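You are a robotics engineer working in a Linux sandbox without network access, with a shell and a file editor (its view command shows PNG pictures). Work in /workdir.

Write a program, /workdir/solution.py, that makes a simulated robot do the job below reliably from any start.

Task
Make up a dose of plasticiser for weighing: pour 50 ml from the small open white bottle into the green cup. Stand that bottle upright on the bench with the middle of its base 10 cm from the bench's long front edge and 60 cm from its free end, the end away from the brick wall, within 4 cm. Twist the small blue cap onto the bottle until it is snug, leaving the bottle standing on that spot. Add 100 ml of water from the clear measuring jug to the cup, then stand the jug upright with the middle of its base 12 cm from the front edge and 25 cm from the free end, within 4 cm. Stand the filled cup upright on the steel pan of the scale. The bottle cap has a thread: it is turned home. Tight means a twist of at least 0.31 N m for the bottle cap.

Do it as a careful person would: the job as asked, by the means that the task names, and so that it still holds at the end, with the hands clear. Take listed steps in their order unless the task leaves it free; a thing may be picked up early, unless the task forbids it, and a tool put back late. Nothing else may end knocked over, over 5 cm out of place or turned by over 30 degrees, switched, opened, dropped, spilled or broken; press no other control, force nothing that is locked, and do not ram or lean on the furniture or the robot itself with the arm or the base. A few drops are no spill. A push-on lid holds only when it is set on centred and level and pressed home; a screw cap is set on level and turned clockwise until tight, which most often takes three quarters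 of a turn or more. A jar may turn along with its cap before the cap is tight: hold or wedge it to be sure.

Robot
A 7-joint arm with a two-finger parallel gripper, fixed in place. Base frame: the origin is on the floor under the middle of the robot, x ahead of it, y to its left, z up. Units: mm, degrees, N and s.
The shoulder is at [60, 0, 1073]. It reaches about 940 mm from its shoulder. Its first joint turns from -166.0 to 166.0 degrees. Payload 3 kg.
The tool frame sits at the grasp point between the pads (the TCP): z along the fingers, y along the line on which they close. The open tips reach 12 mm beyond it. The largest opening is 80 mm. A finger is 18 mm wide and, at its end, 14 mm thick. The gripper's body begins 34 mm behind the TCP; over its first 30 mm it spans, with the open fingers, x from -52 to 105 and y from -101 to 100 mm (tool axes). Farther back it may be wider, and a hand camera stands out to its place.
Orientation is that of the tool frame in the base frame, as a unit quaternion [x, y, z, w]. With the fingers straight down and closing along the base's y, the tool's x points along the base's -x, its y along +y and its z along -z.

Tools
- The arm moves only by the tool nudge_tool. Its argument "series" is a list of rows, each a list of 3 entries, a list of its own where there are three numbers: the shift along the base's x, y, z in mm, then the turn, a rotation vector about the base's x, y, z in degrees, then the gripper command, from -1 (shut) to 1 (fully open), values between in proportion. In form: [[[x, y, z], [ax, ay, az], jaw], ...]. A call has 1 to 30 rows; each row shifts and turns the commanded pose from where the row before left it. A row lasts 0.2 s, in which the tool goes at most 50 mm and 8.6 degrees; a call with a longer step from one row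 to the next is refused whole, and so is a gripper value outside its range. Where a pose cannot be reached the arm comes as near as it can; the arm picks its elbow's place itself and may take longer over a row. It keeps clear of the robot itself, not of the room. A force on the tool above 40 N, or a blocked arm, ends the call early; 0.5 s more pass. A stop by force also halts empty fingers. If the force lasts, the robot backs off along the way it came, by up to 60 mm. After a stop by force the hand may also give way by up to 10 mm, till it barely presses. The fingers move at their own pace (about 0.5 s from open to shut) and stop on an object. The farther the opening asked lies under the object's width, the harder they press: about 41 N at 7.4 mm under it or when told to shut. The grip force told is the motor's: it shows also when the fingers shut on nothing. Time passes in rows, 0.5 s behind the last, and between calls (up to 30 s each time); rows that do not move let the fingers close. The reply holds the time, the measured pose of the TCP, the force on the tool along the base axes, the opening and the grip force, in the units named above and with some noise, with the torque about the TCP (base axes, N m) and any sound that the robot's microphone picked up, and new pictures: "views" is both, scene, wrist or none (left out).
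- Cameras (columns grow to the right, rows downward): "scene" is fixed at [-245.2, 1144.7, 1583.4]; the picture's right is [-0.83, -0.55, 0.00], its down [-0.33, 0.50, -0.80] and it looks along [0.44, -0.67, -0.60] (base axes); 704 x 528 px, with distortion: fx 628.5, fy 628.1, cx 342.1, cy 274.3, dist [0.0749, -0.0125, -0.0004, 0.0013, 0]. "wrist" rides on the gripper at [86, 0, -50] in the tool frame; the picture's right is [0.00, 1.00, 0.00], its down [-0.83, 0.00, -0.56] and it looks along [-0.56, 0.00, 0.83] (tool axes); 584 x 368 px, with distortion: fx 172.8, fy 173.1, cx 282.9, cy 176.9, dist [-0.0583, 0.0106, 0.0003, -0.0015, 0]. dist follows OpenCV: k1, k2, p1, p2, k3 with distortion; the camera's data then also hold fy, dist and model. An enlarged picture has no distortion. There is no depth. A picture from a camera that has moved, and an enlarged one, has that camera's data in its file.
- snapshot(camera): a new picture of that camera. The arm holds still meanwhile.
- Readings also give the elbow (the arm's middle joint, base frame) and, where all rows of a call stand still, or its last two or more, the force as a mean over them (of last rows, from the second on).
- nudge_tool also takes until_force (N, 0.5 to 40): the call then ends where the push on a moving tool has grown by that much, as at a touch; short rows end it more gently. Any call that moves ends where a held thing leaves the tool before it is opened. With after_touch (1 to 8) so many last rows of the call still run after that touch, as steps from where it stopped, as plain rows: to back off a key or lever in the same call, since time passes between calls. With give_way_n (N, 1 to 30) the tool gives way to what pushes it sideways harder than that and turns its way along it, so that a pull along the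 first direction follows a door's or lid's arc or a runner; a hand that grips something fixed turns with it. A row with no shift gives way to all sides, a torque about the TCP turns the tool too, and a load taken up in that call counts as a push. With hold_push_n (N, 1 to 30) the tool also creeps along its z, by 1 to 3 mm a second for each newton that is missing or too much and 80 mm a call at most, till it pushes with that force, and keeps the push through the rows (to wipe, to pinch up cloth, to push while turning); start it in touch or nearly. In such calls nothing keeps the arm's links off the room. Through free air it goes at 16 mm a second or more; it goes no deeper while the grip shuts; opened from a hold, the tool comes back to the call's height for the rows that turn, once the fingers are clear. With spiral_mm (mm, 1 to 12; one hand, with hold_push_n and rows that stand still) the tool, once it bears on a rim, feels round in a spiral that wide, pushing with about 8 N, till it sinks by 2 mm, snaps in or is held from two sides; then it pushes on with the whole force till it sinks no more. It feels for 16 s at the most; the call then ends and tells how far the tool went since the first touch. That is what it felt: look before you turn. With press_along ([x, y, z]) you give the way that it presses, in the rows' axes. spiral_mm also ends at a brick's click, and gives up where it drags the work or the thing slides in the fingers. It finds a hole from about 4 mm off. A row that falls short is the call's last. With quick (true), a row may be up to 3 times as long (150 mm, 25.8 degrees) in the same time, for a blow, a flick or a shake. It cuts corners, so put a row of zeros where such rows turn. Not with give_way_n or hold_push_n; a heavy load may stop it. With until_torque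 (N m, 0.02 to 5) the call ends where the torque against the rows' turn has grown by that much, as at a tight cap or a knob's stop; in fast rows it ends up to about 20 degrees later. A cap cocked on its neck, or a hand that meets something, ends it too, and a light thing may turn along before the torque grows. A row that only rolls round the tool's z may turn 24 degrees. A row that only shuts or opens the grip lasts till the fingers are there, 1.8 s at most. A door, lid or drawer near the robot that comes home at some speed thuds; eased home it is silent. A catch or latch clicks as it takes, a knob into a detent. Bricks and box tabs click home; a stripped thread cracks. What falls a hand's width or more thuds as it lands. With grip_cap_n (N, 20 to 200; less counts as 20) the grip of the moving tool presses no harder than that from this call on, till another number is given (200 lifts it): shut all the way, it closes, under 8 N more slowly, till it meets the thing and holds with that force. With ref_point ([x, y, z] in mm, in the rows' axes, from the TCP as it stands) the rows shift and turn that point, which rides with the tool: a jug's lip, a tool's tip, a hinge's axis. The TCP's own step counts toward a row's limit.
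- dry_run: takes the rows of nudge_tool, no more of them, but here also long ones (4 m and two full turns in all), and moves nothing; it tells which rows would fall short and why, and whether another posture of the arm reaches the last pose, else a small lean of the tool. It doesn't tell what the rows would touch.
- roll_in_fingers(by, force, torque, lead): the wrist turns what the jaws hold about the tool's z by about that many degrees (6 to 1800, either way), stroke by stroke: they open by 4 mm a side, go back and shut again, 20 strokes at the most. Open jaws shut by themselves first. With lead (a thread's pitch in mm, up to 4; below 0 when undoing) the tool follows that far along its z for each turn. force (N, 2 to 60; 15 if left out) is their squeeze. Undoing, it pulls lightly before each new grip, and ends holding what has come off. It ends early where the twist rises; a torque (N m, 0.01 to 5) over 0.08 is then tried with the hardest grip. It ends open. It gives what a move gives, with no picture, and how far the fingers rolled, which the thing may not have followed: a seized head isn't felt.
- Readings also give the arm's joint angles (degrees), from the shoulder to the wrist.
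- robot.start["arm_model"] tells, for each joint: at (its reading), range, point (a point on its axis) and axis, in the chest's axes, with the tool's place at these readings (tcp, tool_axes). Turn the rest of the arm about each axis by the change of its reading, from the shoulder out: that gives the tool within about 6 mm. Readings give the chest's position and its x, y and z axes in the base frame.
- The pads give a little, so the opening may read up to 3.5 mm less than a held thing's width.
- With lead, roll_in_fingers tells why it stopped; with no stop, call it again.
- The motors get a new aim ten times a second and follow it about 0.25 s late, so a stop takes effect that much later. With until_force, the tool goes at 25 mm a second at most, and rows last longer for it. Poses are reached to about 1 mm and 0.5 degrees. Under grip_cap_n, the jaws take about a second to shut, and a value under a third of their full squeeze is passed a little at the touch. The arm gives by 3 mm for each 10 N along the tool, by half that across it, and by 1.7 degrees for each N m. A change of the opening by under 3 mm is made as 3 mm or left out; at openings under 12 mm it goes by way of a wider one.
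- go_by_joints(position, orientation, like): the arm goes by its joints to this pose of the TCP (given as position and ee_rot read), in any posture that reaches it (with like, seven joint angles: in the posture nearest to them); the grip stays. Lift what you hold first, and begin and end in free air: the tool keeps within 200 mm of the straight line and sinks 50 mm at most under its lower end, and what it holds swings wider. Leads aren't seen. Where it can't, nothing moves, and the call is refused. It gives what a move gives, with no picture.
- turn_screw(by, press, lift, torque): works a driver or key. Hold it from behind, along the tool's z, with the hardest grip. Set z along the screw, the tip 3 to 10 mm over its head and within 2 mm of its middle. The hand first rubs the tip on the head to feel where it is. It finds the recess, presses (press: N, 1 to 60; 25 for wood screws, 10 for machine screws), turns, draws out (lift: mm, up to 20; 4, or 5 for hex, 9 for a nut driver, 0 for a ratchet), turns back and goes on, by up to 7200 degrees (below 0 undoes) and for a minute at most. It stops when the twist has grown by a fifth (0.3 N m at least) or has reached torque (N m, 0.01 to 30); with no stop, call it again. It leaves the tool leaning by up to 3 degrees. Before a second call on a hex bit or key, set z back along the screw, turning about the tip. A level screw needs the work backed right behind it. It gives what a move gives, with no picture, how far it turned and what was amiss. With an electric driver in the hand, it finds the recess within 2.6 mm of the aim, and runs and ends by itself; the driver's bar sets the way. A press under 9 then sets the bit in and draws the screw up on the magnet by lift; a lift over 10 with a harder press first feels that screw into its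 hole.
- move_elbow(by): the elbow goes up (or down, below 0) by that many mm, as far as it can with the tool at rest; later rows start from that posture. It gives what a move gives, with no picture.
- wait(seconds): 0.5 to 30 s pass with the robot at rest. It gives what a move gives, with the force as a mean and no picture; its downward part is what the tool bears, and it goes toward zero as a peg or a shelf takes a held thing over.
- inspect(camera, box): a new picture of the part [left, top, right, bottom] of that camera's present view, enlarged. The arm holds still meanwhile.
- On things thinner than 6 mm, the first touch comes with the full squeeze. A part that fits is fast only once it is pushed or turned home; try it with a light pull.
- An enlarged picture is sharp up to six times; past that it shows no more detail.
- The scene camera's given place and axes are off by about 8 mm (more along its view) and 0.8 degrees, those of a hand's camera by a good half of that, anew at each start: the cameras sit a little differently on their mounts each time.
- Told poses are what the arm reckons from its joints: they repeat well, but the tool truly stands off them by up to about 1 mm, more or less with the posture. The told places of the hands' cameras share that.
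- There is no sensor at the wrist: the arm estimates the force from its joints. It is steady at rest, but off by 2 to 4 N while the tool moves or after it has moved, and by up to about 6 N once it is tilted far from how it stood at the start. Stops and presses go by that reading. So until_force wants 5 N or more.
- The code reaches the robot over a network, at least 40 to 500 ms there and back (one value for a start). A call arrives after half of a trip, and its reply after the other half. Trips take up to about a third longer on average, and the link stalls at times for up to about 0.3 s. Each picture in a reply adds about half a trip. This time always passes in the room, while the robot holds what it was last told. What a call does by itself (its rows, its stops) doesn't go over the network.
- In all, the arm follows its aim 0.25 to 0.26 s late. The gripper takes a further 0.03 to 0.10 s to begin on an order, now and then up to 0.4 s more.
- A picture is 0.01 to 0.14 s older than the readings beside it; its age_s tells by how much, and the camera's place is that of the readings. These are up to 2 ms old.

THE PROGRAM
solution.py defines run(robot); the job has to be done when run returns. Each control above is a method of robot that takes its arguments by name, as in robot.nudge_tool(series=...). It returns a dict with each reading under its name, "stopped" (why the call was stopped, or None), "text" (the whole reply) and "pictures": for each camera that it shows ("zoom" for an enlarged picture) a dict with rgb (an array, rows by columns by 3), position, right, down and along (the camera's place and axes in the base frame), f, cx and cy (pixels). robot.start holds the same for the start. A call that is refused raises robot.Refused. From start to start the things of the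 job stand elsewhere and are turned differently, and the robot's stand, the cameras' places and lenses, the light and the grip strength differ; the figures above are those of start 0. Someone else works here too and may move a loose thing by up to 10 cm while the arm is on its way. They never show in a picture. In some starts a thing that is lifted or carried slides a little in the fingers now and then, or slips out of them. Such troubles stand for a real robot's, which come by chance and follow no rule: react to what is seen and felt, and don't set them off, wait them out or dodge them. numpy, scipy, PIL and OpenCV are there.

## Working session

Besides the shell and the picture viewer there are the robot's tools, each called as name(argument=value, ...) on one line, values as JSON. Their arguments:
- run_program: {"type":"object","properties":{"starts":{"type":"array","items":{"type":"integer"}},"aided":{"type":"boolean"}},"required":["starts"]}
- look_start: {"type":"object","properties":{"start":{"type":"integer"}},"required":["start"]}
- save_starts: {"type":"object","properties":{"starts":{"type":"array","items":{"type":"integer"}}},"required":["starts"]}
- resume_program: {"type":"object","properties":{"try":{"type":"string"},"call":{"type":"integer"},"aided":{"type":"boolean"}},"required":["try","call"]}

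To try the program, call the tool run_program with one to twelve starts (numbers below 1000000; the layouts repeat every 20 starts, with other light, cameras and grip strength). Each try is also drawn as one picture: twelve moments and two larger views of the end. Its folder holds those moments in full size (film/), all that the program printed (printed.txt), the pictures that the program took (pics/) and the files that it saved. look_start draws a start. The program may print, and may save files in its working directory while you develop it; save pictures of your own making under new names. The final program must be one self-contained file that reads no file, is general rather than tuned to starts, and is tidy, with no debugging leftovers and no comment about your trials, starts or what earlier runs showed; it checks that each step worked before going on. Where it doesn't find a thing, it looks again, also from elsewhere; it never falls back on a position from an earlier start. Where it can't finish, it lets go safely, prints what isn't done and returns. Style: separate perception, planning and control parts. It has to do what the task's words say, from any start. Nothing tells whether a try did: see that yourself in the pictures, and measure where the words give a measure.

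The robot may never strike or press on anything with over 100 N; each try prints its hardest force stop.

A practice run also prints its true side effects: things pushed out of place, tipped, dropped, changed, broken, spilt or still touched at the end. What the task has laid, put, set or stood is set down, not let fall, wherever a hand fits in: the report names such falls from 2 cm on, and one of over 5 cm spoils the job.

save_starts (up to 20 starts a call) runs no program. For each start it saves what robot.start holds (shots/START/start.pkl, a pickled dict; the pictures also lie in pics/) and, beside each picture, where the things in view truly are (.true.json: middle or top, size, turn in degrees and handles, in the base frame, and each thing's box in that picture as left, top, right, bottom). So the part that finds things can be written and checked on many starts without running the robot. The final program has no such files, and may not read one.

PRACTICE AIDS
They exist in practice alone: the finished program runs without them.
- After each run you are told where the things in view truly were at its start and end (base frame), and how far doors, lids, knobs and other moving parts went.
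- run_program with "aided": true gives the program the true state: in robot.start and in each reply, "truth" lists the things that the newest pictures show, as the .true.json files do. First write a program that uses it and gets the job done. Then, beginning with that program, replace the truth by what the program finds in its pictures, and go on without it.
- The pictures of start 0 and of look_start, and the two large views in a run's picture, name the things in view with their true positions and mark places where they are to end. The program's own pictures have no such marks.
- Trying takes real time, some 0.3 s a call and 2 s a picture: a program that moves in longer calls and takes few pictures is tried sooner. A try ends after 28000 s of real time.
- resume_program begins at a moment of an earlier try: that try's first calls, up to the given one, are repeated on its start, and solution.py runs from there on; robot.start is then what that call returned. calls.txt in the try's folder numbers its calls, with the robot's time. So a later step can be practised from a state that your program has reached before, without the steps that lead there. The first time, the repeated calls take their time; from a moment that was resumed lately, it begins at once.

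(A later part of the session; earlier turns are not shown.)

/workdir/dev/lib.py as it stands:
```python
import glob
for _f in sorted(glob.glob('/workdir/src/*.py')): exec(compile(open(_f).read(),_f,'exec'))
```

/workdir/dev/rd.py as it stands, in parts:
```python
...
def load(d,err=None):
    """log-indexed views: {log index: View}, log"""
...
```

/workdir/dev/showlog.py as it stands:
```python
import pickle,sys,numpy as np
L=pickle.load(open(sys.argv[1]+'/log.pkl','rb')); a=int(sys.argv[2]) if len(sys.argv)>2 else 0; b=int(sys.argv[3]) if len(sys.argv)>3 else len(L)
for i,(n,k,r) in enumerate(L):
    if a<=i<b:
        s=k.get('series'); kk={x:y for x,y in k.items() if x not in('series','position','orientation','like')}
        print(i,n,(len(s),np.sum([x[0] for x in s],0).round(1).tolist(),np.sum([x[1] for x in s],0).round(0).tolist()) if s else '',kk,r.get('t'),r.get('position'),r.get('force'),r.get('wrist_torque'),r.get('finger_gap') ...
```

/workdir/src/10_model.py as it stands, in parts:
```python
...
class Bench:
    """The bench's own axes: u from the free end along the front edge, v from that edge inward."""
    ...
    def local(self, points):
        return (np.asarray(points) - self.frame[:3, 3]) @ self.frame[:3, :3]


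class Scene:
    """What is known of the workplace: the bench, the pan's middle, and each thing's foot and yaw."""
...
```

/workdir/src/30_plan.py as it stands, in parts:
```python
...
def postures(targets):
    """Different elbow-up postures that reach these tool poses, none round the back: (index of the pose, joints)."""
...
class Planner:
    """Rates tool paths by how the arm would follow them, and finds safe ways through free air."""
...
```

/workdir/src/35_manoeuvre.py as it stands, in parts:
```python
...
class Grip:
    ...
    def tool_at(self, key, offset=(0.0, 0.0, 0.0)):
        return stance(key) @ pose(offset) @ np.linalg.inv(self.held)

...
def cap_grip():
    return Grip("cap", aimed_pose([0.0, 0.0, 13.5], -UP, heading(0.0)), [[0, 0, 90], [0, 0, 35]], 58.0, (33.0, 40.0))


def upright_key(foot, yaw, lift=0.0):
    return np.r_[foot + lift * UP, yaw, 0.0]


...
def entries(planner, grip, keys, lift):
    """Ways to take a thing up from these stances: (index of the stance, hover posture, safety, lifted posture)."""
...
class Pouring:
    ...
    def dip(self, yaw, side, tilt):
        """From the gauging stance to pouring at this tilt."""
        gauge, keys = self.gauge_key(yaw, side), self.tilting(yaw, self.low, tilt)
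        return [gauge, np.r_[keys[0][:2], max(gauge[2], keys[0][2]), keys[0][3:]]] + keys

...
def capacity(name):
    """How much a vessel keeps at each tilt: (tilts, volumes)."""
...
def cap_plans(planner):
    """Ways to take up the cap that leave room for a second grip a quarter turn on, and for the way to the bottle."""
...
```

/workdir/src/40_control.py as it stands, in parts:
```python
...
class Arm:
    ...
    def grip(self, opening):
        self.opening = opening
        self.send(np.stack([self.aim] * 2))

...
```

```bash
cd /workdir && cat > /tmp/cp2.py <<'E'
import sys; sys.path.insert(0,'/workdir/dev')
from rd import *
d='runs/038_start83'
st=pickle.load(open(d+'/state.pkl','rb')); L=pickle.load(open(d+'/log.pkl','rb'))
S=Scene(Bench(st['bench'][0][:3,3],st['bench'][1])); S.pan=st['pan']; S.foot=st['foot']; S.yaw=st['yaw']; S.surveyed=True
P=Planner(S); print({k:S.bench.local(v).round() for k,v in S.foot.items()},S.bench.local(S.pan))
pl=cap_plans(P); print([(round(p.merit,2),p.yaw,np.degrees(p.hover).round()) for p in pl])
q=np.radians([r for n,k,r in L[:120] if 'joint angles' in r][-1]['joint angles']); print(np.degrees(q))
foot=S.foot['cap']; yaws,grip=np.arange(0,360,15.),cap_grip()
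index,hover,safety,joints=entries(P,grip,[upright_key(foot,y) for y in yaws],25.); print(safety.max())
for lift in (0,90,210):
    i,q=postures(np.array([grip.tool_at(upright_key(foot,y,lift)) for y in yaws])); print(lift,len(i),len(i) and np.degrees(q[:,3]).max().round())
E
python3 /tmp/cp2.py; python3 dev/showlog.py runs/038_start83 114 124
```

```text
{'cup': array([480., 140.,   0.]), 'cap': array([850., 128.,   0.]), 'jug': array([321., 141.,   0.]), 'bottle': array([602.,  99.,   0.])} [339.77 577.09 105.  ]
[(np.float64(0.04), np.float64(180.0), array([ 44.,  53., -17.,  57.,  14.,  72.,  29.])), (np.float64(0.03), np.float64(165.0), array([ 44.,  53., -17.,  57.,  14.,  72.,  44.])), (np.float64(0.03), np.float64(195.0), array([ 44.,  53., -17.,  57.,  14.,  72.,  14.])), (np.float64(0.02), np.float64(150.0), array([ 44.,  53., -17.,  57.,  14.,  72.,  59.]))]
[21.8 34.1  3.6 67.1 32.8 72.3 96.3]
1.0
0 86 60.0
90 86 57.0
210 86 30.0
114 go_by_joints  {} 245.3 [418.0, 438.0, 1130.4] [0.3, -0.9, -1.8] [0.07, -0.18, -0.13] 79.9 
115 inspect  {'camera': 'wrist', 'box': [238, 137, 335, 211]} None None None None None 
116 go_by_joints  {} 247.9 [494.2, 445.3, 1109.8] [0.4, 0.6, -0.9] [0.01, 0.0, -0.09] 79.9 
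117 go_by_joints  {} 250.1 [591.6, 439.2, 1110.2] [1.0, 0.0, 0.6] [0.18, 0.04, -0.03] 79.9 
118 go_by_joints  {} 252.2 [706.7, 398.1, 1130.2] [-0.8, 0.4, -0.2] [-0.02, -0.21, -0.11] 79.9 
119 inspect  {'camera': 'wrist', 'box': [237, 144, 334, 205]} None None None None None 
120 snapshot  {'camera': 'wrist'} None None None None None 
121 go_by_joints  {} 254.0 [706.7, 397.9, 1130.4] [-0.7, 0.4, -0.1] [-0.03, -0.19, -0.11] 79.9 
122 inspect  {'camera': 'wrist', 'box': [237, 144, 334, 205]} None None None None None 
123 snapshot  {'camera': 'wrist'} None None None None None 
```

```bash
cd /workdir && grep -h -B3 -A2 "left the tool" runs/0*/notes.txt | grep -c "left the tool"; for d in $(grep -l "left the tool" runs/0*/notes.txt); do python3 - "$d" <<'E'
import sys,pickle,os,numpy as np
d=os.path.dirname(sys.argv[1]); L=pickle.load(open(d+'/log.pkl','rb')); st=pickle.load(open(d+'/state.pkl','rb'))
for i,(n,k,r) in enumerate(L):
    if 'left the tool' in (r.get('stopped') or ''):
        h=[x for x in (st.get('held') or []) if x[0]<=i+1]
        j=h[-1][0]-1 if h else 0
        print(d,i,h and h[-1][1],'calls since grip',i-j,'rise',round(r['position'][2]-L[j-1][2].get('position',[0,0,0])[2]),'t since',round(r['t']-(L[j-1][2].get('t') or 0),1),r.get('heard'))
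E
done; grep -n "level\|dip\|SLID\|close\|STOP" runs/038_start82/notes.txt | head -90
```

```text
10
runs/030_start48 142 bottle calls since grip 1 rise 1012 t since 222.9 None
runs/031_start48 570 bottle calls since grip 1 rise 1012 t since 1113.2 None
runs/031_start53 149 bottle calls since grip 1 rise 1040 t since 345.7 None
runs/031_start53 228 bottle calls since grip 1 rise 1027 t since 519.8 None
runs/031_start53 295 bottle calls since grip 1 rise 1005 t since 657.8 None
runs/031_start53 457 cap calls since grip 1 rise 79 t since 3.8 None
runs/032_start67 299 cap calls since grip 169 rise 126 t since 238.6 None
runs/038_start82 101 bottle calls since grip 1 rise 1008 t since 200.0 None
runs/038_start82 447 jug calls since grip 2 rise 1129 t since 936.0 None
runs/038_start84 137 cap calls since grip 2 rise 209 t since 7.3 thud
11:49 close bottle True 69.7 24.5
14:53 level 4.35 0.0
15:58 dip bottle 75.0 77.88 False
18:60 level 4.35 0.0
19:65 dip bottle 77.88 80.75 False
22:67 level 4.35 0.0
23:72 dip bottle 80.75 83.38 False
25:73 SLID
27:75 level 6.33 8.5
35:100 close bottle True 68.5 24.6
36:101 STOP stopped in row 9: the held thing left the tool; the commanded pose is now the measured one [1.1, -3.2, -1.1]
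42:118 close bottle True 68.9 24.4
44:121 SLID
46:123 level 6.3 8.3
54:150 close bottle True 69.7 24.3
57:154 level 6.28 8.3
58:159 dip bottle 80.56 82.81 False
60:160 SLID
62:162 level 6.42 8.9
70:189 close bottle True 68.9 24.2
73:193 level 6.32 8.5
74:198 dip bottle 80.56 82.58 False
76:199 SLID
78:201 level 6.21 8.0
79:206 dip bottle 80.56 82.56 False
82:208 level 8.67 18.7
83:213 dip bottle 82.56 84.06 False
85:214 SLID
87:216 level 8.79 19.3
88:221 dip bottle 81.16 82.25 False
90:222 SLID
92:224 level 8.75 19.1
100:247 close bottle True 69.7 24.4
103:251 level 8.78 19.2
104:256 dip bottle 81.16 82.7 False
107:258 level 9.66 23.1
108:263 dip bottle 82.7 83.96 False
111:265 level 13.86 42.1
112:270 dip bottle 83.96 84.88 True
114:271 SLID
116:273 level 13.84 42.0
117:278 dip bottle 82.59 83.35 True
119:279 SLID
121:281 level 14.03 42.9
122:286 dip bottle 83.1 84.3 True
125:288 level 14.31 44.2
126:293 dip bottle 84.24 85.45 True
129:295 level 16.75 55.5
140:326 close cap True 37.2 24.0
189:445 close jug True 4.2 23.6
190:447 STOP stopped in row 4: the held thing left the tool; the commanded pose is now the measured one [1.5, -0.5, 0.5]
198:468 close jug True 4.6 23.9
201:472 level 16.79 55.7
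202:477 dip jug 54.0 57.91 False
205:479 level 16.75 55.5
206:484 dip jug 57.91 61.71 False
208:485 SLID
210:487 level 16.8 55.8
211:492 dip jug 61.71 66.05 False
214:494 level 28.2 111.9
215:499 dip jug 66.05 67.76 False
218:501 level 31.63 129.7
219:506 dip jug 67.76 68.95 False
222:508 level 34.61 145.6
223:513 dip jug 68.95 69.53 True
226:515 level 35.23 149.0
227:520 dip jug 69.49 70.12 True
230:522 level 36.16 154.0
240:551 close cup True 2.7 24.0
```

```bash
cd /workdir && python3 dev/showlog.py runs/038_start82 97 106; python3 dev/showlog.py runs/038_start82 443 452; python3 dev/showlog.py runs/031_start53 454 462; python3 dev/showlog.py runs/031_start53 147 151; python3 dev/showlog.py runs/031_start53 226 230; python3 dev/showlog.py runs/030_start48 140 144; grep -n "level\|dip\|SLID\|close\|STOP" runs/038_start81/notes.txt | head -50; grep -n "level\|dip\|SLID\|close\|STOP" runs/038_start85/notes.txt | head -30
```

```text
97 nudge_tool (18, [-49.5, 49.5, 0.0], [0.0, 0.0, 0.0]) {'until_force': 9.0} 193.7 [566.4, 383.3, 929.6] [0.2, -2.5, 0.7] [0.01, -0.43, -0.38] 79.7 
98 nudge_tool (2, [0.0, 0.0, 0.0], [0.0, 0.0, 0.0]) {} 195.1 [566.4, 383.4, 929.6] [0.0, -0.9, 0.3] [0.04, -0.36, -0.31] 68.5 
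99 snapshot  {'camera': 'wrist'} None None None None None 
100 nudge_tool (5, [0.0, 0.0, 12.0], [0.0, 0.0, 0.0]) {} 197.7 [566.0, 383.2, 940.8] [-0.8, -2.4, -2.8] [-0.03, -0.29, -0.32] 68.5 
101 nudge_tool (13, [0.0, 0.0, 103.0], [0.0, 0.0, 0.0]) {} 200.0 [566.0, 383.5, 1008.5] [1.1, -3.2, -1.1] [-0.21, -0.06, -0.37] 31.5 stopped in row 9: the held thing left th
102 nudge_tool (30, [0.0, 0.0, -75.0], [0.0, 0.0, 0.0]) {'until_force': 8.0} 201.5 [565.9, 383.6, 1007.5] [-1.7, -4.0, 1.3] [-0.14, -0.23, -0.49] 31.5 stopped in row 4: the force on the tool 
103 nudge_tool (2, [0.0, 0.0, 0.0], [0.0, 0.0, 0.0]) {} 203.2 [566.0, 383.5, 1007.5] [-1.5, -3.7, 1.5] [-0.17, -0.21, -0.49] 79.7 
104 nudge_tool (12, [48.3, -48.5, 102.5], [0.0, 0.0, 0.0]) {} 206.4 [613.9, 334.4, 1110.0] [-1.8, -1.7, 0.3] [0.05, -0.16, -0.48] 79.7 
105 go_by_joints  {} 208.2 [602.2, 372.7, 1130.2] [-0.3, -0.5, 0.7] [0.07, -0.05, -0.04] 79.7 
443 nudge_tool (2, [0.0, 0.0, 0.0], [0.0, 0.0, 0.0]) {} 927.9 [125.0, 435.8, 973.2] [0.3, 1.1, 0.2] [-0.22, -0.04, -0.01] 4.2 
444 snapshot  {'camera': 'wrist'} None None None None None 
445 nudge_tool (5, [0.0, 0.0, 12.0], [0.0, 0.0, 0.0]) {} 930.5 [125.1, 435.7, 984.8] [0.6, 2.4, -5.0] [-0.5, -0.1, -0.14] 4.2 
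446 nudge_tool (13, [0.0, 0.0, 103.0], [0.0, 0.0, 0.0]) {} 933.9 [125.2, 436.5, 1087.8] [-0.2, 1.6, -5.3] [-0.2, -0.2, -0.06] 4.2 
447 nudge_tool (14, [116.4, 192.5, 42.1], [0.0, 0.0, -45.0]) {} 936.0 [137.1, 453.5, 1129.3] [1.5, -0.5, 0.5] [0.11, 0.09, 0.03] 0.0 stopped in row 4: the held thing left th
448 nudge_tool (2, [0.0, 0.0, 0.0], [0.0, 0.0, 0.0]) {} 937.8 [137.0, 453.2, 1129.6] [0.3, 0.6, -0.9] [0.0, -0.04, -0.11] 29.9 
449 nudge_tool (7, [4.2, -1.3, 69.9], [0.0, 0.0, 0.0]) {} 940.0 [140.9, 451.6, 1199.5] [0.1, 0.5, -2.0] [0.04, 0.1, -0.07] 29.9 
450 go_by_joints  {} 941.8 [117.0, 499.9, 1130.0] [0.8, -0.8, 0.3] [0.19, 0.07, 0.0] 29.9 
451 inspect  {'camera': 'wrist', 'box': [192, 83, 373, 265]} None None None None None 
454 nudge_tool (7, [0.0, 0.0, -25.0], [0.0, 0.0, 0.0]) {} 1022.5 [651.2, 429.4, 863.0] [-0.7, -1.9, 0.5] [0.31, 0.05, 0.08] 58.3 
455 nudge_tool (2, [0.0, 0.0, 0.0], [0.0, 0.0, 0.0]) {} 1024.0 [651.5, 429.7, 863.4] [1.0, -0.7, 1.2] [0.02, 0.37, -0.01] 37.0 
456 nudge_tool (5, [0.0, 0.0, 12.0], [0.0, 0.0, 0.0]) {} 1026.0 [651.4, 429.8, 875.0] [0.3, 0.0, 0.4] [0.13, 0.13, -0.05] 37.0 
457 nudge_tool (15, [0.0, 0.0, 198.0], [0.0, 0.0, 0.0]) {} 1027.8 [650.8, 429.5, 942.0] [-0.8, 0.3, 0.5] [-0.14, 0.16, -0.21] 0.0 stopped in row 6: the held thing left th
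458 nudge_tool (2, [0.0, 0.0, 0.0], [0.0, 0.0, 0.0]) {} 1029.3 [651.0, 429.2, 942.2] [-0.3, 0.0, -0.4] [0.08, -0.01, -0.17] 29.9 
459 nudge_tool (13, [-0.1, -0.3, 167.8], [0.0, 0.0, 0.0]) {} 1032.9 [650.7, 428.8, 1110.2] [-0.2, -1.6, 0.1] [0.22, 0.12, -0.18] 29.9 
460 go_by_joints  {} 1035.1 [549.6, 434.9, 1106.6] [0.7, -0.5, -0.6] [0.14, 0.08, -0.09] 29.9 
461 go_by_joints  {} 1037.2 [446.2, 424.8, 1130.0] [1.8, -1.5, -0.4] [0.09, 0.2, -0.02] 29.9 
147 snapshot  {'camera': 'wrist'} None None None None None 
148 nudge_tool (5, [0.0, 0.0, 12.0], [0.0, 0.0, 0.0]) {} 342.5 [572.3, 453.7, 941.6] [1.1, -0.6, -0.1] [-0.25, 0.16, -0.23] 69.5 
149 nudge_tool (13, [0.0, 0.0, 103.0], [0.0, 0.0, 0.0]) {} 345.7 [572.5, 453.6, 1040.3] [2.4, 0.2, 2.0] [-0.17, 0.27, -0.13] 1.5 stopped in row 12: the held thing left t
150 nudge_tool (2, [0.0, 0.0, 0.0], [0.0, 0.0, 0.0]) {} 347.5 [572.6, 453.6, 1040.4] [1.1, -1.4, 1.7] [-0.05, 0.24, -0.22] 80.1 
226 snapshot  {'camera': 'wrist'} None None None None None 
227 nudge_tool (5, [0.0, 0.0, 12.0], [0.0, 0.0, 0.0]) {} 517.1 [571.3, 445.2, 941.9] [1.0, 0.6, -0.7] [-0.47, 0.3, -0.12] 69.5 
228 nudge_tool (13, [0.0, 0.0, 103.0], [0.0, 0.0, 0.0]) {} 519.8 [571.6, 445.1, 1027.2] [0.6, -1.0, 2.1] [-0.29, 0.2, -0.31] 31.5 stopped in row 11: the held thing left t
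229 nudge_tool (30, [0.0, 0.0, -75.0], [0.0, 0.0, 0.0]) {'until_force': 8.0} 521.5 [571.9, 445.7, 1024.9] [1.1, -0.7, 2.2] [-0.17, 0.29, -0.18] 31.5 stopped in row 4: the force on the tool 
140 snapshot  {'camera': 'wrist'} None None None None None 
141 nudge_tool (5, [0.0, 0.0, 12.0], [0.0, 0.0, 0.0]) {} 220.7 [544.8, 410.8, 942.4] [0.2, -2.2, -4.5] [-0.11, -0.07, -0.7] 69.2 
142 nudge_tool (13, [0.0, 0.0, 103.0], [0.0, 0.0, 0.0]) {} 222.9 [544.2, 410.7, 1012.5] [0.2, -0.3, 0.9] [-0.32, -0.25, -0.52] 31.2 stopped in row 9: the held thing left th
143 nudge_tool (30, [0.0, 0.0, -75.0], [0.0, 0.0, 0.0]) {'until_force': 8.0} 224.1 [543.9, 410.9, 1012.2] [0.6, -1.5, 1.8] [-0.3, -0.22, -0.54] 31.2 stopped in row 3: the force on the tool 
11:49 close bottle True 68.2 38.9
14:53 level 4.35 0.0
15:58 dip bottle 75.0 77.64 False
17:59 SLID
19:61 level 4.35 0.0
20:66 dip bottle 75.0 77.95 False
23:68 level 4.35 0.0
24:73 dip bottle 77.95 80.49 False
27:75 level 4.35 0.0
28:80 dip bottle 80.49 83.22 False
30:81 SLID
32:83 level 11.44 31.0
33:88 dip bottle 82.9 84.64 True
35:89 SLID
37:91 level 14.03 42.8
45:120 close bottle True 68.2 39.6
48:124 level 14.06 43.0
49:129 dip bottle 82.35 83.08 True
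52:131 level 14.07 43.0
53:136 dip bottle 83.08 83.78 True
55:137 SLID
57:139 level 13.87 42.1
58:144 dip bottle 82.38 83.19 True
61:146 level 14.09 43.1
62:151 dip bottle 83.15 84.22 True
64:152 SLID
66:154 level 14.02 42.8
68:157 SLID
75:177 close bottle True 68.2 38.9
78:181 level 14.04 42.9
79:186 dip bottle 82.82 84.23 True
81:187 SLID
83:189 level 14.12 43.3
84:194 dip bottle 82.82 84.07 True
87:196 level 14.14 43.4
88:201 dip bottle 84.07 85.35 True
90:202 SLID
92:204 level None None
100:231 close bottle True 68.2 38.8
102:234 SLID
104:236 level 14.1 43.2
105:241 dip bottle 82.82 84.12 True
108:243 level 14.1 43.2
109:248 dip bottle 84.12 85.26 True
112:250 level 14.08 43.1
113:255 dip bottle 85.26 86.39 True
116:257 level 14.17 43.5
117:262 dip bottle 86.37 87.29 True
120:264 level 14.12 43.3
121:269 dip bottle 87.29 88.09 True
12:52 close bottle True 69.4 27.2
15:56 level 6.65 9.9
16:61 dip bottle 75.0 77.38 False
19:63 level 4.35 0.0
20:68 dip bottle 77.38 79.41 False
23:70 level 4.35 0.0
24:75 dip bottle 79.41 81.55 False
26:76 SLID
28:78 level 6.27 8.2
29:83 dip bottle 78.01 80.42 False
31:84 SLID
33:86 level None None
41:109 close bottle True 68.0 28.0
43:112 SLID
45:114 level 4.35 0.0
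53:141 close bottle True 68.3 28.1
56:145 level 4.35 0.0
57:150 dip bottle 78.01 80.44 False
60:152 level 4.35 0.0
61:157 dip bottle 80.44 82.72 False
64:159 level 9.03 20.3
65:164 dip bottle 82.72 83.92 False
68:166 level 13.0 38.1
69:171 dip bottle 83.92 84.59 True
72:173 level 15.16 48.1
75:175 SLID
84:207 close cap True 37.0 27.6
112:271 STOP stopped in row 3: the force on the tool passed its limit at 40 N (the readings are from af [0.8, 1.9, 2.3]
139:319 close jug True 4.1 28.3
142:323 level 14.77 46.3
```

```bash
cd /workdir && cat > /tmp/dips.py <<'E'
import sys,re; sys.path.insert(0,'/workdir/dev')
from lib import *
caps={n:capacity(n) for n in ('bottle','jug')}
cap=lambda n,t: np.interp(t,*caps[n])
rows=[]
for f in sorted(glob.glob('/workdir/runs/03[0-38-9]_start*/notes.txt')+glob.glob('/workdir/runs/04*_start*/notes.txt')):
    vol=None; dip=None; slid=False; seq=[]
    for line in open(f):
        w=line.split()
        if w[1]=='dip': dip=(w[2],float(w[3]),float(w[4]),w[5]=='True'); slid=False
        elif w[1] in('SLID','close'): slid=True
        elif w[1]=='level' and w[2]!='None':
            v=float(w[3])
            if dip and vol is not None:
                seq.append(f"{dip[0][0]}{'s' if dip[3] else 'L'}{'*' if slid else ''} {cap(dip[0],dip[1])-cap(dip[0],dip[2]):.0f}>{v-vol:.1f}")
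            vol=v; dip=None
    print(f.split('/')[-2][-7:],' | '.join(s for s in seq if s[1]=='s' or float(s.split('>')[1])>3),'END',vol)
E
python3 /tmp/dips.py
```

```text
Traceback (most recent call last):
  File "/tmp/dips.py", line 10, in <module>
    if w[1]=='dip': dip=(w[2],float(w[3]),float(w[4]),w[5]=='True'); slid=False
                                          ~~~~~^^^^^^
ValueError: could not convert string to float: 'False'
```

```bash
cd /workdir && sed -i "s/if w\[1\]=='dip': dip/if w[1]=='dip' and len(w)==6 and w[4][0].isdigit(): dip/" /tmp/dips.py && python3 /tmp/dips.py; cat src/26_close.py
```

```text
start30  END 150.8
start42  END 152.7
start43  END 148.2
start44  END 147.2
start48  END 277.2
start48  END 145.4
start51  END 146.2
start52  END 150.6
start53  END 147.6
start60 bL 37>25.2 | bL 20>11.1 | bs 16>11.4 | bs* -1>0.3 END 36.3
start67 bL 39>20.6 | bL 20>25.4 | bs 2>-0.7 | bs 6>1.1 | bs 8>6.2 | jL 87>60.4 | jL 29>30.1 | js 7>3.0 | js 6>2.4 | js 6>2.9 END 151.1
start69 bL 36>12.0 | bL 29>30.3 | bs 9>1.5 | bs 4>3.7 | bs 1>0.4 | jL* 75>53.5 | jL 33>32.1 | js 9>2.5 | js 11>5.1 | js 10>3.6 | js 5>3.6 END 148.2
start74 bL* 35>6.0 | bL 36>8.0 | bL 31>32.3 | bs 9>3.4 | bs 4>1.9 | jL 78>29.1 | jL 56>44.9 | jL 13>9.7 | js 12>6.8 | js 10>6.9 END 147.4
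start75 bL 36>21.8 | bL 19>9.4 | bs* 28>-0.5 | bs 30>6.2 | bs 22>13.2 | jL 80>20.0 | jL 65>62.4 | js 13>5.5 | js 7>6.9 | js 4>5.7 END 148.6
start76 bL 32>16.9 | bL 20>17.8 | bs 20>13.9 | jL 85>30.4 | jL 54>57.0 | js 11>7.1 | js 5>3.1 | js 4>0.2 END 143.9
start77 bL 38>14.3 | bL 19>25.3 | bs* 19>-0.7 | bs 12>1.8 | bs* 15>10.0 | jL 76>18.2 | jL 62>75.7 | js* 9>0.3 | js 8>1.9 | js 7>3.5 END 149.8
start78 bL 32>3.1 | bL 43>4.4 | bL 30>19.2 | bL 13>13.0 | bs 18>9.6 | bs* 7>-0.7 | jL 81>40.7 | jL 48>39.8 | js* 19>13.0 | js 4>4.7 END 140.7
start79 bL 34>28.0 | bL 13>14.7 | bs 10>3.2 | bs 1>0.5 | bs 7>2.8 | jL 83>11.2 | jL 73>68.2 | jL 14>15.1 | js 7>2.1 | js -3>0.3 | js 3>2.1 END 149.0
start80 bL 24>13.0 | bL 25>15.4 | bL 19>13.1 | bs* 14>-1.1 | bs 11>0.5 | bs 21>11.6 | jL 78>31.3 | jL 54>53.1 | js 7>4.3 | js 9>6.4 | js 1>1.2 | js 2>2.7 END 152.9
start81 bL* 41>31.0 | bs* 26>11.8 | bs 11>0.0 | bs* 10>-0.9 | bs 12>1.0 | bs* 16>-0.3 | bs* 21>0.4 | bs 19>0.1 | bs* 19>-0.2 | bs 19>0.0 | bs 17>-0.1 | bs 17>0.4 | bs 13>-0.2 | bs* 11>8.7 | jL 80>75.8 | jL* 13>12.5 | js 15>4.0 | js 11>5.8 | js 5>4.3 END 155.1
start82 bL* 39>8.5 | bL 30>10.7 | bL 23>3.9 | bL 19>19.0 | bs* 14>-0.1 | bs* 11>0.9 | bs 18>1.3 | bs 18>11.3 | jL 78>56.1 | jL 27>17.8 | jL 17>15.9 | js 8>3.4 | js 9>5.0 END 154.0
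start83 bL 41>24.5 | bL 14>11.3 | bs 14>12.9 END 48.7
start84 bL 36>16.9 | bL 19>11.7 | bL 10>17.2 | bs* 3>1.3 END 47.1
start85 bL* 32>8.2 | bL 34>20.3 | bL 18>17.8 | bs 10>10.0 | jL 83>73.1 | jL 18>14.7 | js 11>3.9 | js* 11>6.2 END 142.9
start86 bL 36>17.3 | bL 26>17.2 | bs 20>15.1 | jL 82>47.8 | jL 38>35.6 | js 15>6.4 | js 10>7.0 | js -1>2.2 END 146.0


# ---- close looks: what the hand holds, the bottle's mouth, the level in the cup

CUP_FLOOR = 4.35                    # the height from which the level counts
CUP_INNER = (36.8, 0.153)           # the inner radius there, and its growth with height
LEAST_READABLE = 10.0               # less does not cover the floor

# How far a held thing may have sunk in the fingers, and how far it may have swung.
SLIDE_RANGE = {"bottle": ((0.0, 10.0, 20.0, 30.0), (0.0, 12.0, 24.0, 36.0)),
               "jug": ((0.0, 10.0, 18.0), (-24.0, -12.0, 0.0, 12.0, 24.0)),
               "cap": ((0.0, 8.0), (-12.0, 0.0, 12.0))}


def mouth_edges():
    ring = circle(1.0, 72)
    return [Edge("light", (MOUTH_RADIUS - 1.0) * ring + HEIGHT["bottle"] * UP, -ring, 0.5)]


def fit_mouth(view, foot):
    """The bottle's foot as its mouth shows it, and the support for that."""
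    key, rating = np.r_[foot, 0.0, 0.0], 0.0
    for width, step, count in ((1.2, 0.8, 7), (0.6, 0.25, 3)):
        key, rating = best_of(lambda keys: support(view, mouth_edges(), stance(keys), width),
                              key, [step, step, 0, 0, 0], count, 2)
    return key[:3], rating


def contours_in_hand(name, eye):
    """The lines of a held thing that show to an eye in its frame. From so close, the jug's water hides its foot."""
    if name == "jug":
        return [jug_contour(eye, foot=False)]
    rings = [ring(radius, height, 2 * int(radius + 6.0)) for radius, height in OUTLINE[name]]
    outer = Contour(flanks(name, eye, 3.0) + (rings[1::2] if name == "bottle" else rings))
    outer.keep(~is_hidden(name, outer.points * [1.03, 1.03, 1.0], eye, np.arange(3.0, 120.0, 2.0)))
    if name == "cap":
        return [outer]
    (bore, low), (_, high) = INNER[name][-2:]
    throat = Contour([ring(bore, low, 44)])
    at_mouth = throat.points + (eye - throat.points) * (high - low) / max(eye[2] - low, 1.0)
    return [outer, Contour([ring(bore, high, 44)]), throat.keep(np.hypot(*at_mouth[:, :2].T) < bore - 0.7)]


def slid(slides, held):
    """Poses in the tool after slides on the pads: shifts along x, y and z, then a turn about y."""
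    slides = np.atleast_2d(slides)
    frames = np.tile(np.eye(4), (len(slides), 1, 1))
    frames[:, :3, :3] = Rotation.from_rotvec(slides[:, 3:] * [0.0, 1.0, 0.0], degrees=True).as_matrix()
    frames[:, :3, 3] = (frames[:, :3, :3] @ slides[:, :3, None])[..., 0]
    return frames @ held


def fit_held(view, name, held, last=None):
    """How a held thing has slid from a pose in the tool: (slide, support, gain in support over the last slide).

    With no last slide the thing has only just been gripped, and the fit is a fine one. Later it is
    sought wherever it may have sunk and swung to without falling.
    """
    fresh = last is None
    last = np.zeros(4) if fresh else last
    down = -np.array([held[0, 2], 0.0, held[2, 2], 0.0]) / np.hypot(held[0, 2], held[2, 2])
    aside = np.array([down[2], 0.0, -down[0], 0.0])

    def rater(near, scale):
        contours = contours_in_hand(name, eye_in(view.tool @ slid(near, held)[0], view))
        return lambda tried: (support(view, contours, view.tool @ slid(tried, held), scale, 0.3)
                              - 0.005 * np.minimum(np.linalg.norm((tried - last) * [1.0, 2.0, 1.0, 0.6], axis=1), 12.0)
                              - 0.02 * np.maximum(np.abs(tried @ aside) - 4.0, 0.0)
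                              - 0.05 * np.maximum(-tried @ down - (3.0 if fresh else 1.0), 0.0))

    found = [last]
    if not fresh:
        seeds = [sink * down + [0.0, 0.0, 0.0, turn] for sink, turn in itertools.product(*SLIDE_RANGE[name])]
        rough = [best_of(rater(seed, 6.0), seed, [2.0, 0.0, 2.0, 2.0], 3, 1) for seed in seeds]
        found += [slide for slide, _ in sorted(rough, key=lambda each: -each[1])[:3]]
    for scale, steps, count in ((2.5, [1.0, 0.6 * fresh, 1.0, 0.8], 3), (1.2, [0.35, 0.3 * fresh, 0.35, 0.3], 2)):
        found = [best_of(rater(each, scale), each, steps, count, 1)[0] for each in found]
    ratings = [float(rater(each, 1.2)(each[None])[0]) for each in found + [last]]
    best = int(np.argmax(ratings[:-1]))
    return found[best], ratings[best], ratings[best] - ratings[-1]


def cup_volume(level):
    depth = max(level - CUP_FLOOR, 0.0)
    low, high = CUP_INNER[0], CUP_INNER[0] + CUP_INNER[1] * depth
    return np.pi * depth * (low * low + low * high + high * high) / 3000.0


def steps_in(chart, places, span):
    """For each column of a chart, where its steepest rise lies, and whether that is a clear one."""
    rise = np.nan_to_num(chart[2 * span:] - chart[:-2 * span])
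    near = np.abs(np.arange(len(rise))[:, None] - rise.argmax(0)) < 2 * span
    weights = np.maximum(rise - 0.6 * rise.max(0), 0.0) * near
    return places[span:-span] @ weights / np.maximum(weights.sum(0), 1e-9), rise.max(0) > 0.15


def true_to_rim(view, cup):
    """The cup's foot, set true to the far part of its rim; None if that doesn't show."""
    ways, offsets = heading(bearing(cup - view.eye) + np.arange(-75.0, 75.1, 2.5)), np.arange(-4.0, 4.0, 0.1)
    rim = cup + (OUTLINE["cup"][-1, 0] + offsets)[:, None, None] * ways + HEIGHT["cup"] * UP
    offsets, clear = steps_in(-view.sample("green", rim), offsets, 8)
    if clear.mean() < 0.4:
        return None
    fit = least_squares(lambda shift: ways[clear, :2] @ shift - offsets[clear], np.zeros(2), loss="cauchy", f_scale=0.2)
    return cup + np.r_[fit.x, 0.0]


def read_level(view, cup):
    """How high the liquid stands on the cup's far wall; None if that doesn't show.

    The level is found where the green begins. A wet film greys the wall above it, so it is then
    measured as the step in brightness, in those columns where nothing is mirrored in the liquid.
    """
    cup = true_to_rim(view, cup)
    if cup is None:
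        return None
    ways, heights = heading(bearing(cup - view.eye) + np.arange(-50.0, 50.1, 2.0)), np.arange(CUP_FLOOR - 6.0, 70.0, 0.1)
    wall = cup + (CUP_INNER[0] + CUP_INNER[1] * (heights - CUP_FLOOR))[:, None, None] * ways + heights[:, None, None] * UP
    wall = wall[:, np.isfinite(view.sample("green", wall)).all(0)]
    if wall.shape[1] < 0.4 * len(ways):
        return None
    levels, clear = steps_in(view.sample("green", wall), heights, 15)
    if clear.mean() < 0.4:
        return CUP_FLOOR
    rough = float(np.median(levels[clear]))
    near = np.abs(heights - rough) < 4.5
    bright = np.exp(view.sample("light", wall[near]))
    bright /= bright[-1]
    dark = np.argsort(bright[heights[near] < rough - 1.0].max(0))[:len(ways) // 3]
    levels, clear = steps_in(bright[:, dark], heights[near], 8)
    return float(np.median(levels[clear])) if clear.mean() > 0.5 else rough
```

```bash
cd /workdir && sed -n 9,130p runs/038_start81/notes.txt | grep -v " fit " | cut -c1-110
```

```text
48 held bottle [ 0.6  0.6 -0.4  0.2] 0.83 0.55
49 close bottle True 68.2 38.9
52 held bottle [0.  0.  0.4 0.3] 0.67 0.01
53 level 4.35 0.0
58 dip bottle 75.0 77.64 False
59 held bottle [0.3 0.  0.6 3.3] 0.56 0.17
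59 SLID
61 level 4.35 0.0
66 dip bottle 75.0 77.95 False
67 held bottle [0.3 0.  0.6 3.3] 0.51 0.0
68 level 4.35 0.0
73 dip bottle 77.95 80.49 False
74 held bottle [0.3 0.  0.6 3.3] 0.49 0.0
75 level 4.35 0.0
80 dip bottle 80.49 83.22 False
81 held bottle [-3.6  0.   1.4  3.6] 0.52 0.31
81 SLID
83 level 11.44 31.0
88 dip bottle 82.9 84.64 True
89 held bottle [-12.5   0.    3.2   4.1] 0.62 0.57
89 SLID
91 level 14.03 42.8
94 held bottle [-12.5   0.    3.2   4.1] 0.75 0.0
96 held bottle [-12.5   0.    3.2   4.1] 0.77 0.0
111 plan ('bottle', np.float64(0.95), array([-6., -0., 80.]), np.float64(120.0))
119 held bottle [ 0.6  0.6 -1.   0.5] 0.81 0.6
120 close bottle True 68.2 39.6
123 held bottle [ 0.   0.   0.  -0.3] 0.67 0.03
124 level 14.06 43.0
129 dip bottle 82.35 83.08 True
130 held bottle [-1.  0.  0.  0.] 0.63 0.22
131 level 14.07 43.0
136 dip bottle 83.08 83.78 True
137 held bottle [-4.1  0.   1.8  1.7] 0.51 0.37
137 SLID
139 level 13.87 42.1
144 dip bottle 82.38 83.19 True
145 held bottle [-4.4  0.   2.   2.3] 0.5 0.01
146 level 14.09 43.1
151 dip bottle 83.15 84.22 True
152 held bottle [-31.6   0.    3.1  -1.4] 0.53 0.51
152 SLID
154 level 14.02 42.8
157 held bottle [-7.1  0.   5.8 10.7] 0.57 0.19
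157 SLID
159 held bottle [-7.1  0.   6.2 10.8] 0.63 0.0
168 plan ('bottle', np.float64(0.95), array([-6., -0., 80.]), np.float64(120.0))
176 held bottle [ 0.6  0.6 -1.   0. ] 0.84 0.64
177 close bottle True 68.2 38.9
180 held bottle [0. 0. 0. 0.] 0.71 0.0
181 level 14.04 42.9
186 dip bottle 82.82 84.23 True
187 held bottle [0.  0.  0.6 1.8] 0.58 0.17
187 SLID
189 level 14.12 43.3
194 dip bottle 82.82 84.07 True
195 held bottle [-0.6  0.   0.4  0.8] 0.5 0.09
196 level 14.14 43.4
201 dip bottle 84.07 85.35 True
202 held bottle [-4.  0.  5. 10.] 0.49 0.42
202 SLID
204 level None None
207 held bottle [-4.   0.   5.  10.1] 0.61 0.0
209 held bottle [-4.   0.   5.  10.1] 0.63 0.0
222 plan ('bottle', np.float64(0.95), array([-6., -0., 80.]), np.float64(120.0))
230 held bottle [ 0.6  0.6 -1.   0. ] 0.8 0.38
231 close bottle True 68.2 38.8
234 held bottle [-4.4  0.  -1.  -3.7] 0.61 0.39
234 SLID
236 level 14.1 43.2
241 dip bottle 82.82 84.12 True
242 held bottle [-4.4  0.  -1.  -3.7] 0.66 0.0
243 level 14.1 43.2
248 dip bottle 84.12 85.26 True
249 held bottle [-4.4  0.  -1.4 -4.3] 0.66 0.01
250 level 14.08 43.1
255 dip bottle 85.26 86.39 True
256 held bottle [-4.4  0.  -1.6 -4.9] 0.66 0.0
257 level 14.17 43.5
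262 dip bottle 86.37 87.29 True
263 held bottle [-4.4  0.  -1.  -3.7] 0.65 0.0
264 level 14.12 43.3
269 dip bottle 87.29 88.09 True
270 held bottle [-9.4  0.   3.4  3.9] 0.64 0.47
270 SLID
272 level 16.01 52.0
272 STEP 52 ml t 539.5
274 held bottle [-9.4  0.   3.4  3.9] 0.76 0.01
276 held bottle [-9.4  0.   3.1  3.8] 0.77 0.01
282 STEP 4 mm off t 559.5
```

```bash
cd /workdir && cat dev/heldset.py dev/hl.py; ls -la dev/*.pkl
```

```text
from rd import *
TN={'jug':'measuring jug','bottle':'plasticiser bottle'}
MID={'jug':np.array([-16.0,0,72.5]),'bottle':np.array([0,0,82.5])}
def slide(p): return pose(p[:3],[0,p[3],0])
def sets(dirs,name):
    """[(label, nominal held, [(idx, view, true slide)])]"""
    out=[]
    for d in dirs:
        V,L,m=load(d,np.load(d+'/mount.npy')); N=[l.split() for l in open(d+'/notes.txt')]
        S=pickle.load(open(d+'/state.pkl','rb'))
        grasps=[(h[0],h[2]) for h in S['held'] if h[1]==name]
        idx=[int(n[0]) for n in N if n[1]=='held' and n[2]==name]
        for g,(i0,held) in enumerate(grasps):
            end=grasps[g+1][0]-4 if g+1<len(grasps) else 1e9
            items=[];base=None
            for i in idx:
                if not i0-4<=i<end: continue
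                t=[x for x in L[i][2].get('truth') or [] if x['name']==TN[name]]
                v=V[i].get()
                if not t: continue
                t=t[0]
                def miss(p,b):
                    f=v.tool@slide([p[0],0,p[1],p[2]])@b
                    tilt=np.degrees(np.arccos(np.clip(f[2,2],-1,1)))
                    return np.r_[carried(f,MID[name])-t['centre'],(tilt-t['tilt'])*1.0,0.02*p[:2]]
                if base is None:
                    f=v.tool@held; f2=f.copy()
                    if name=='jug' and 'yaw' in t: f2=stance([0,0,0,t['yaw']+180,0.])
                    f2[:3,3]+=t['centre']-carried(f2,MID[name]); base=np.linalg.inv(v.tool)@f2
                p=min((least_squares(miss,[0,0,s],args=(base,)) for s in (-4,4)),key=lambda r:r.cost).x
                items.append((i,v,p))
            if items: out.append((d[-11:]+f'/{g}',held,items))
    return out
from rd import *
class M: 
    links=[1]
def view_of(it):
    m=M(); m.in_tool=WRIST_CAMERA; m.correction=it['corr']; T=it['told']; K=it['lens']
    p=dict(position=T[:3,3],along=T[:3,2],right=T[:3,0],f=K[0,0],fy=K[1,1],cx=K[0,2],cy=K[1,2],dist=it['dist'],rgb=np.array(Image.open(it['file']).convert('RGB')))
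    v=View(p,m,it['gap']); v.rgb=p['rgb']; return v
def held_sets(name): return pickle.load(open(f'/workdir/dev/held_{name}.pkl','rb'))
-rw-r--r-- 1 agent agent 171941 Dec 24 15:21 dev/held_bottle.pkl
-rw-r--r-- 1 agent agent 106802 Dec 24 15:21 dev/held_jug.pkl
```

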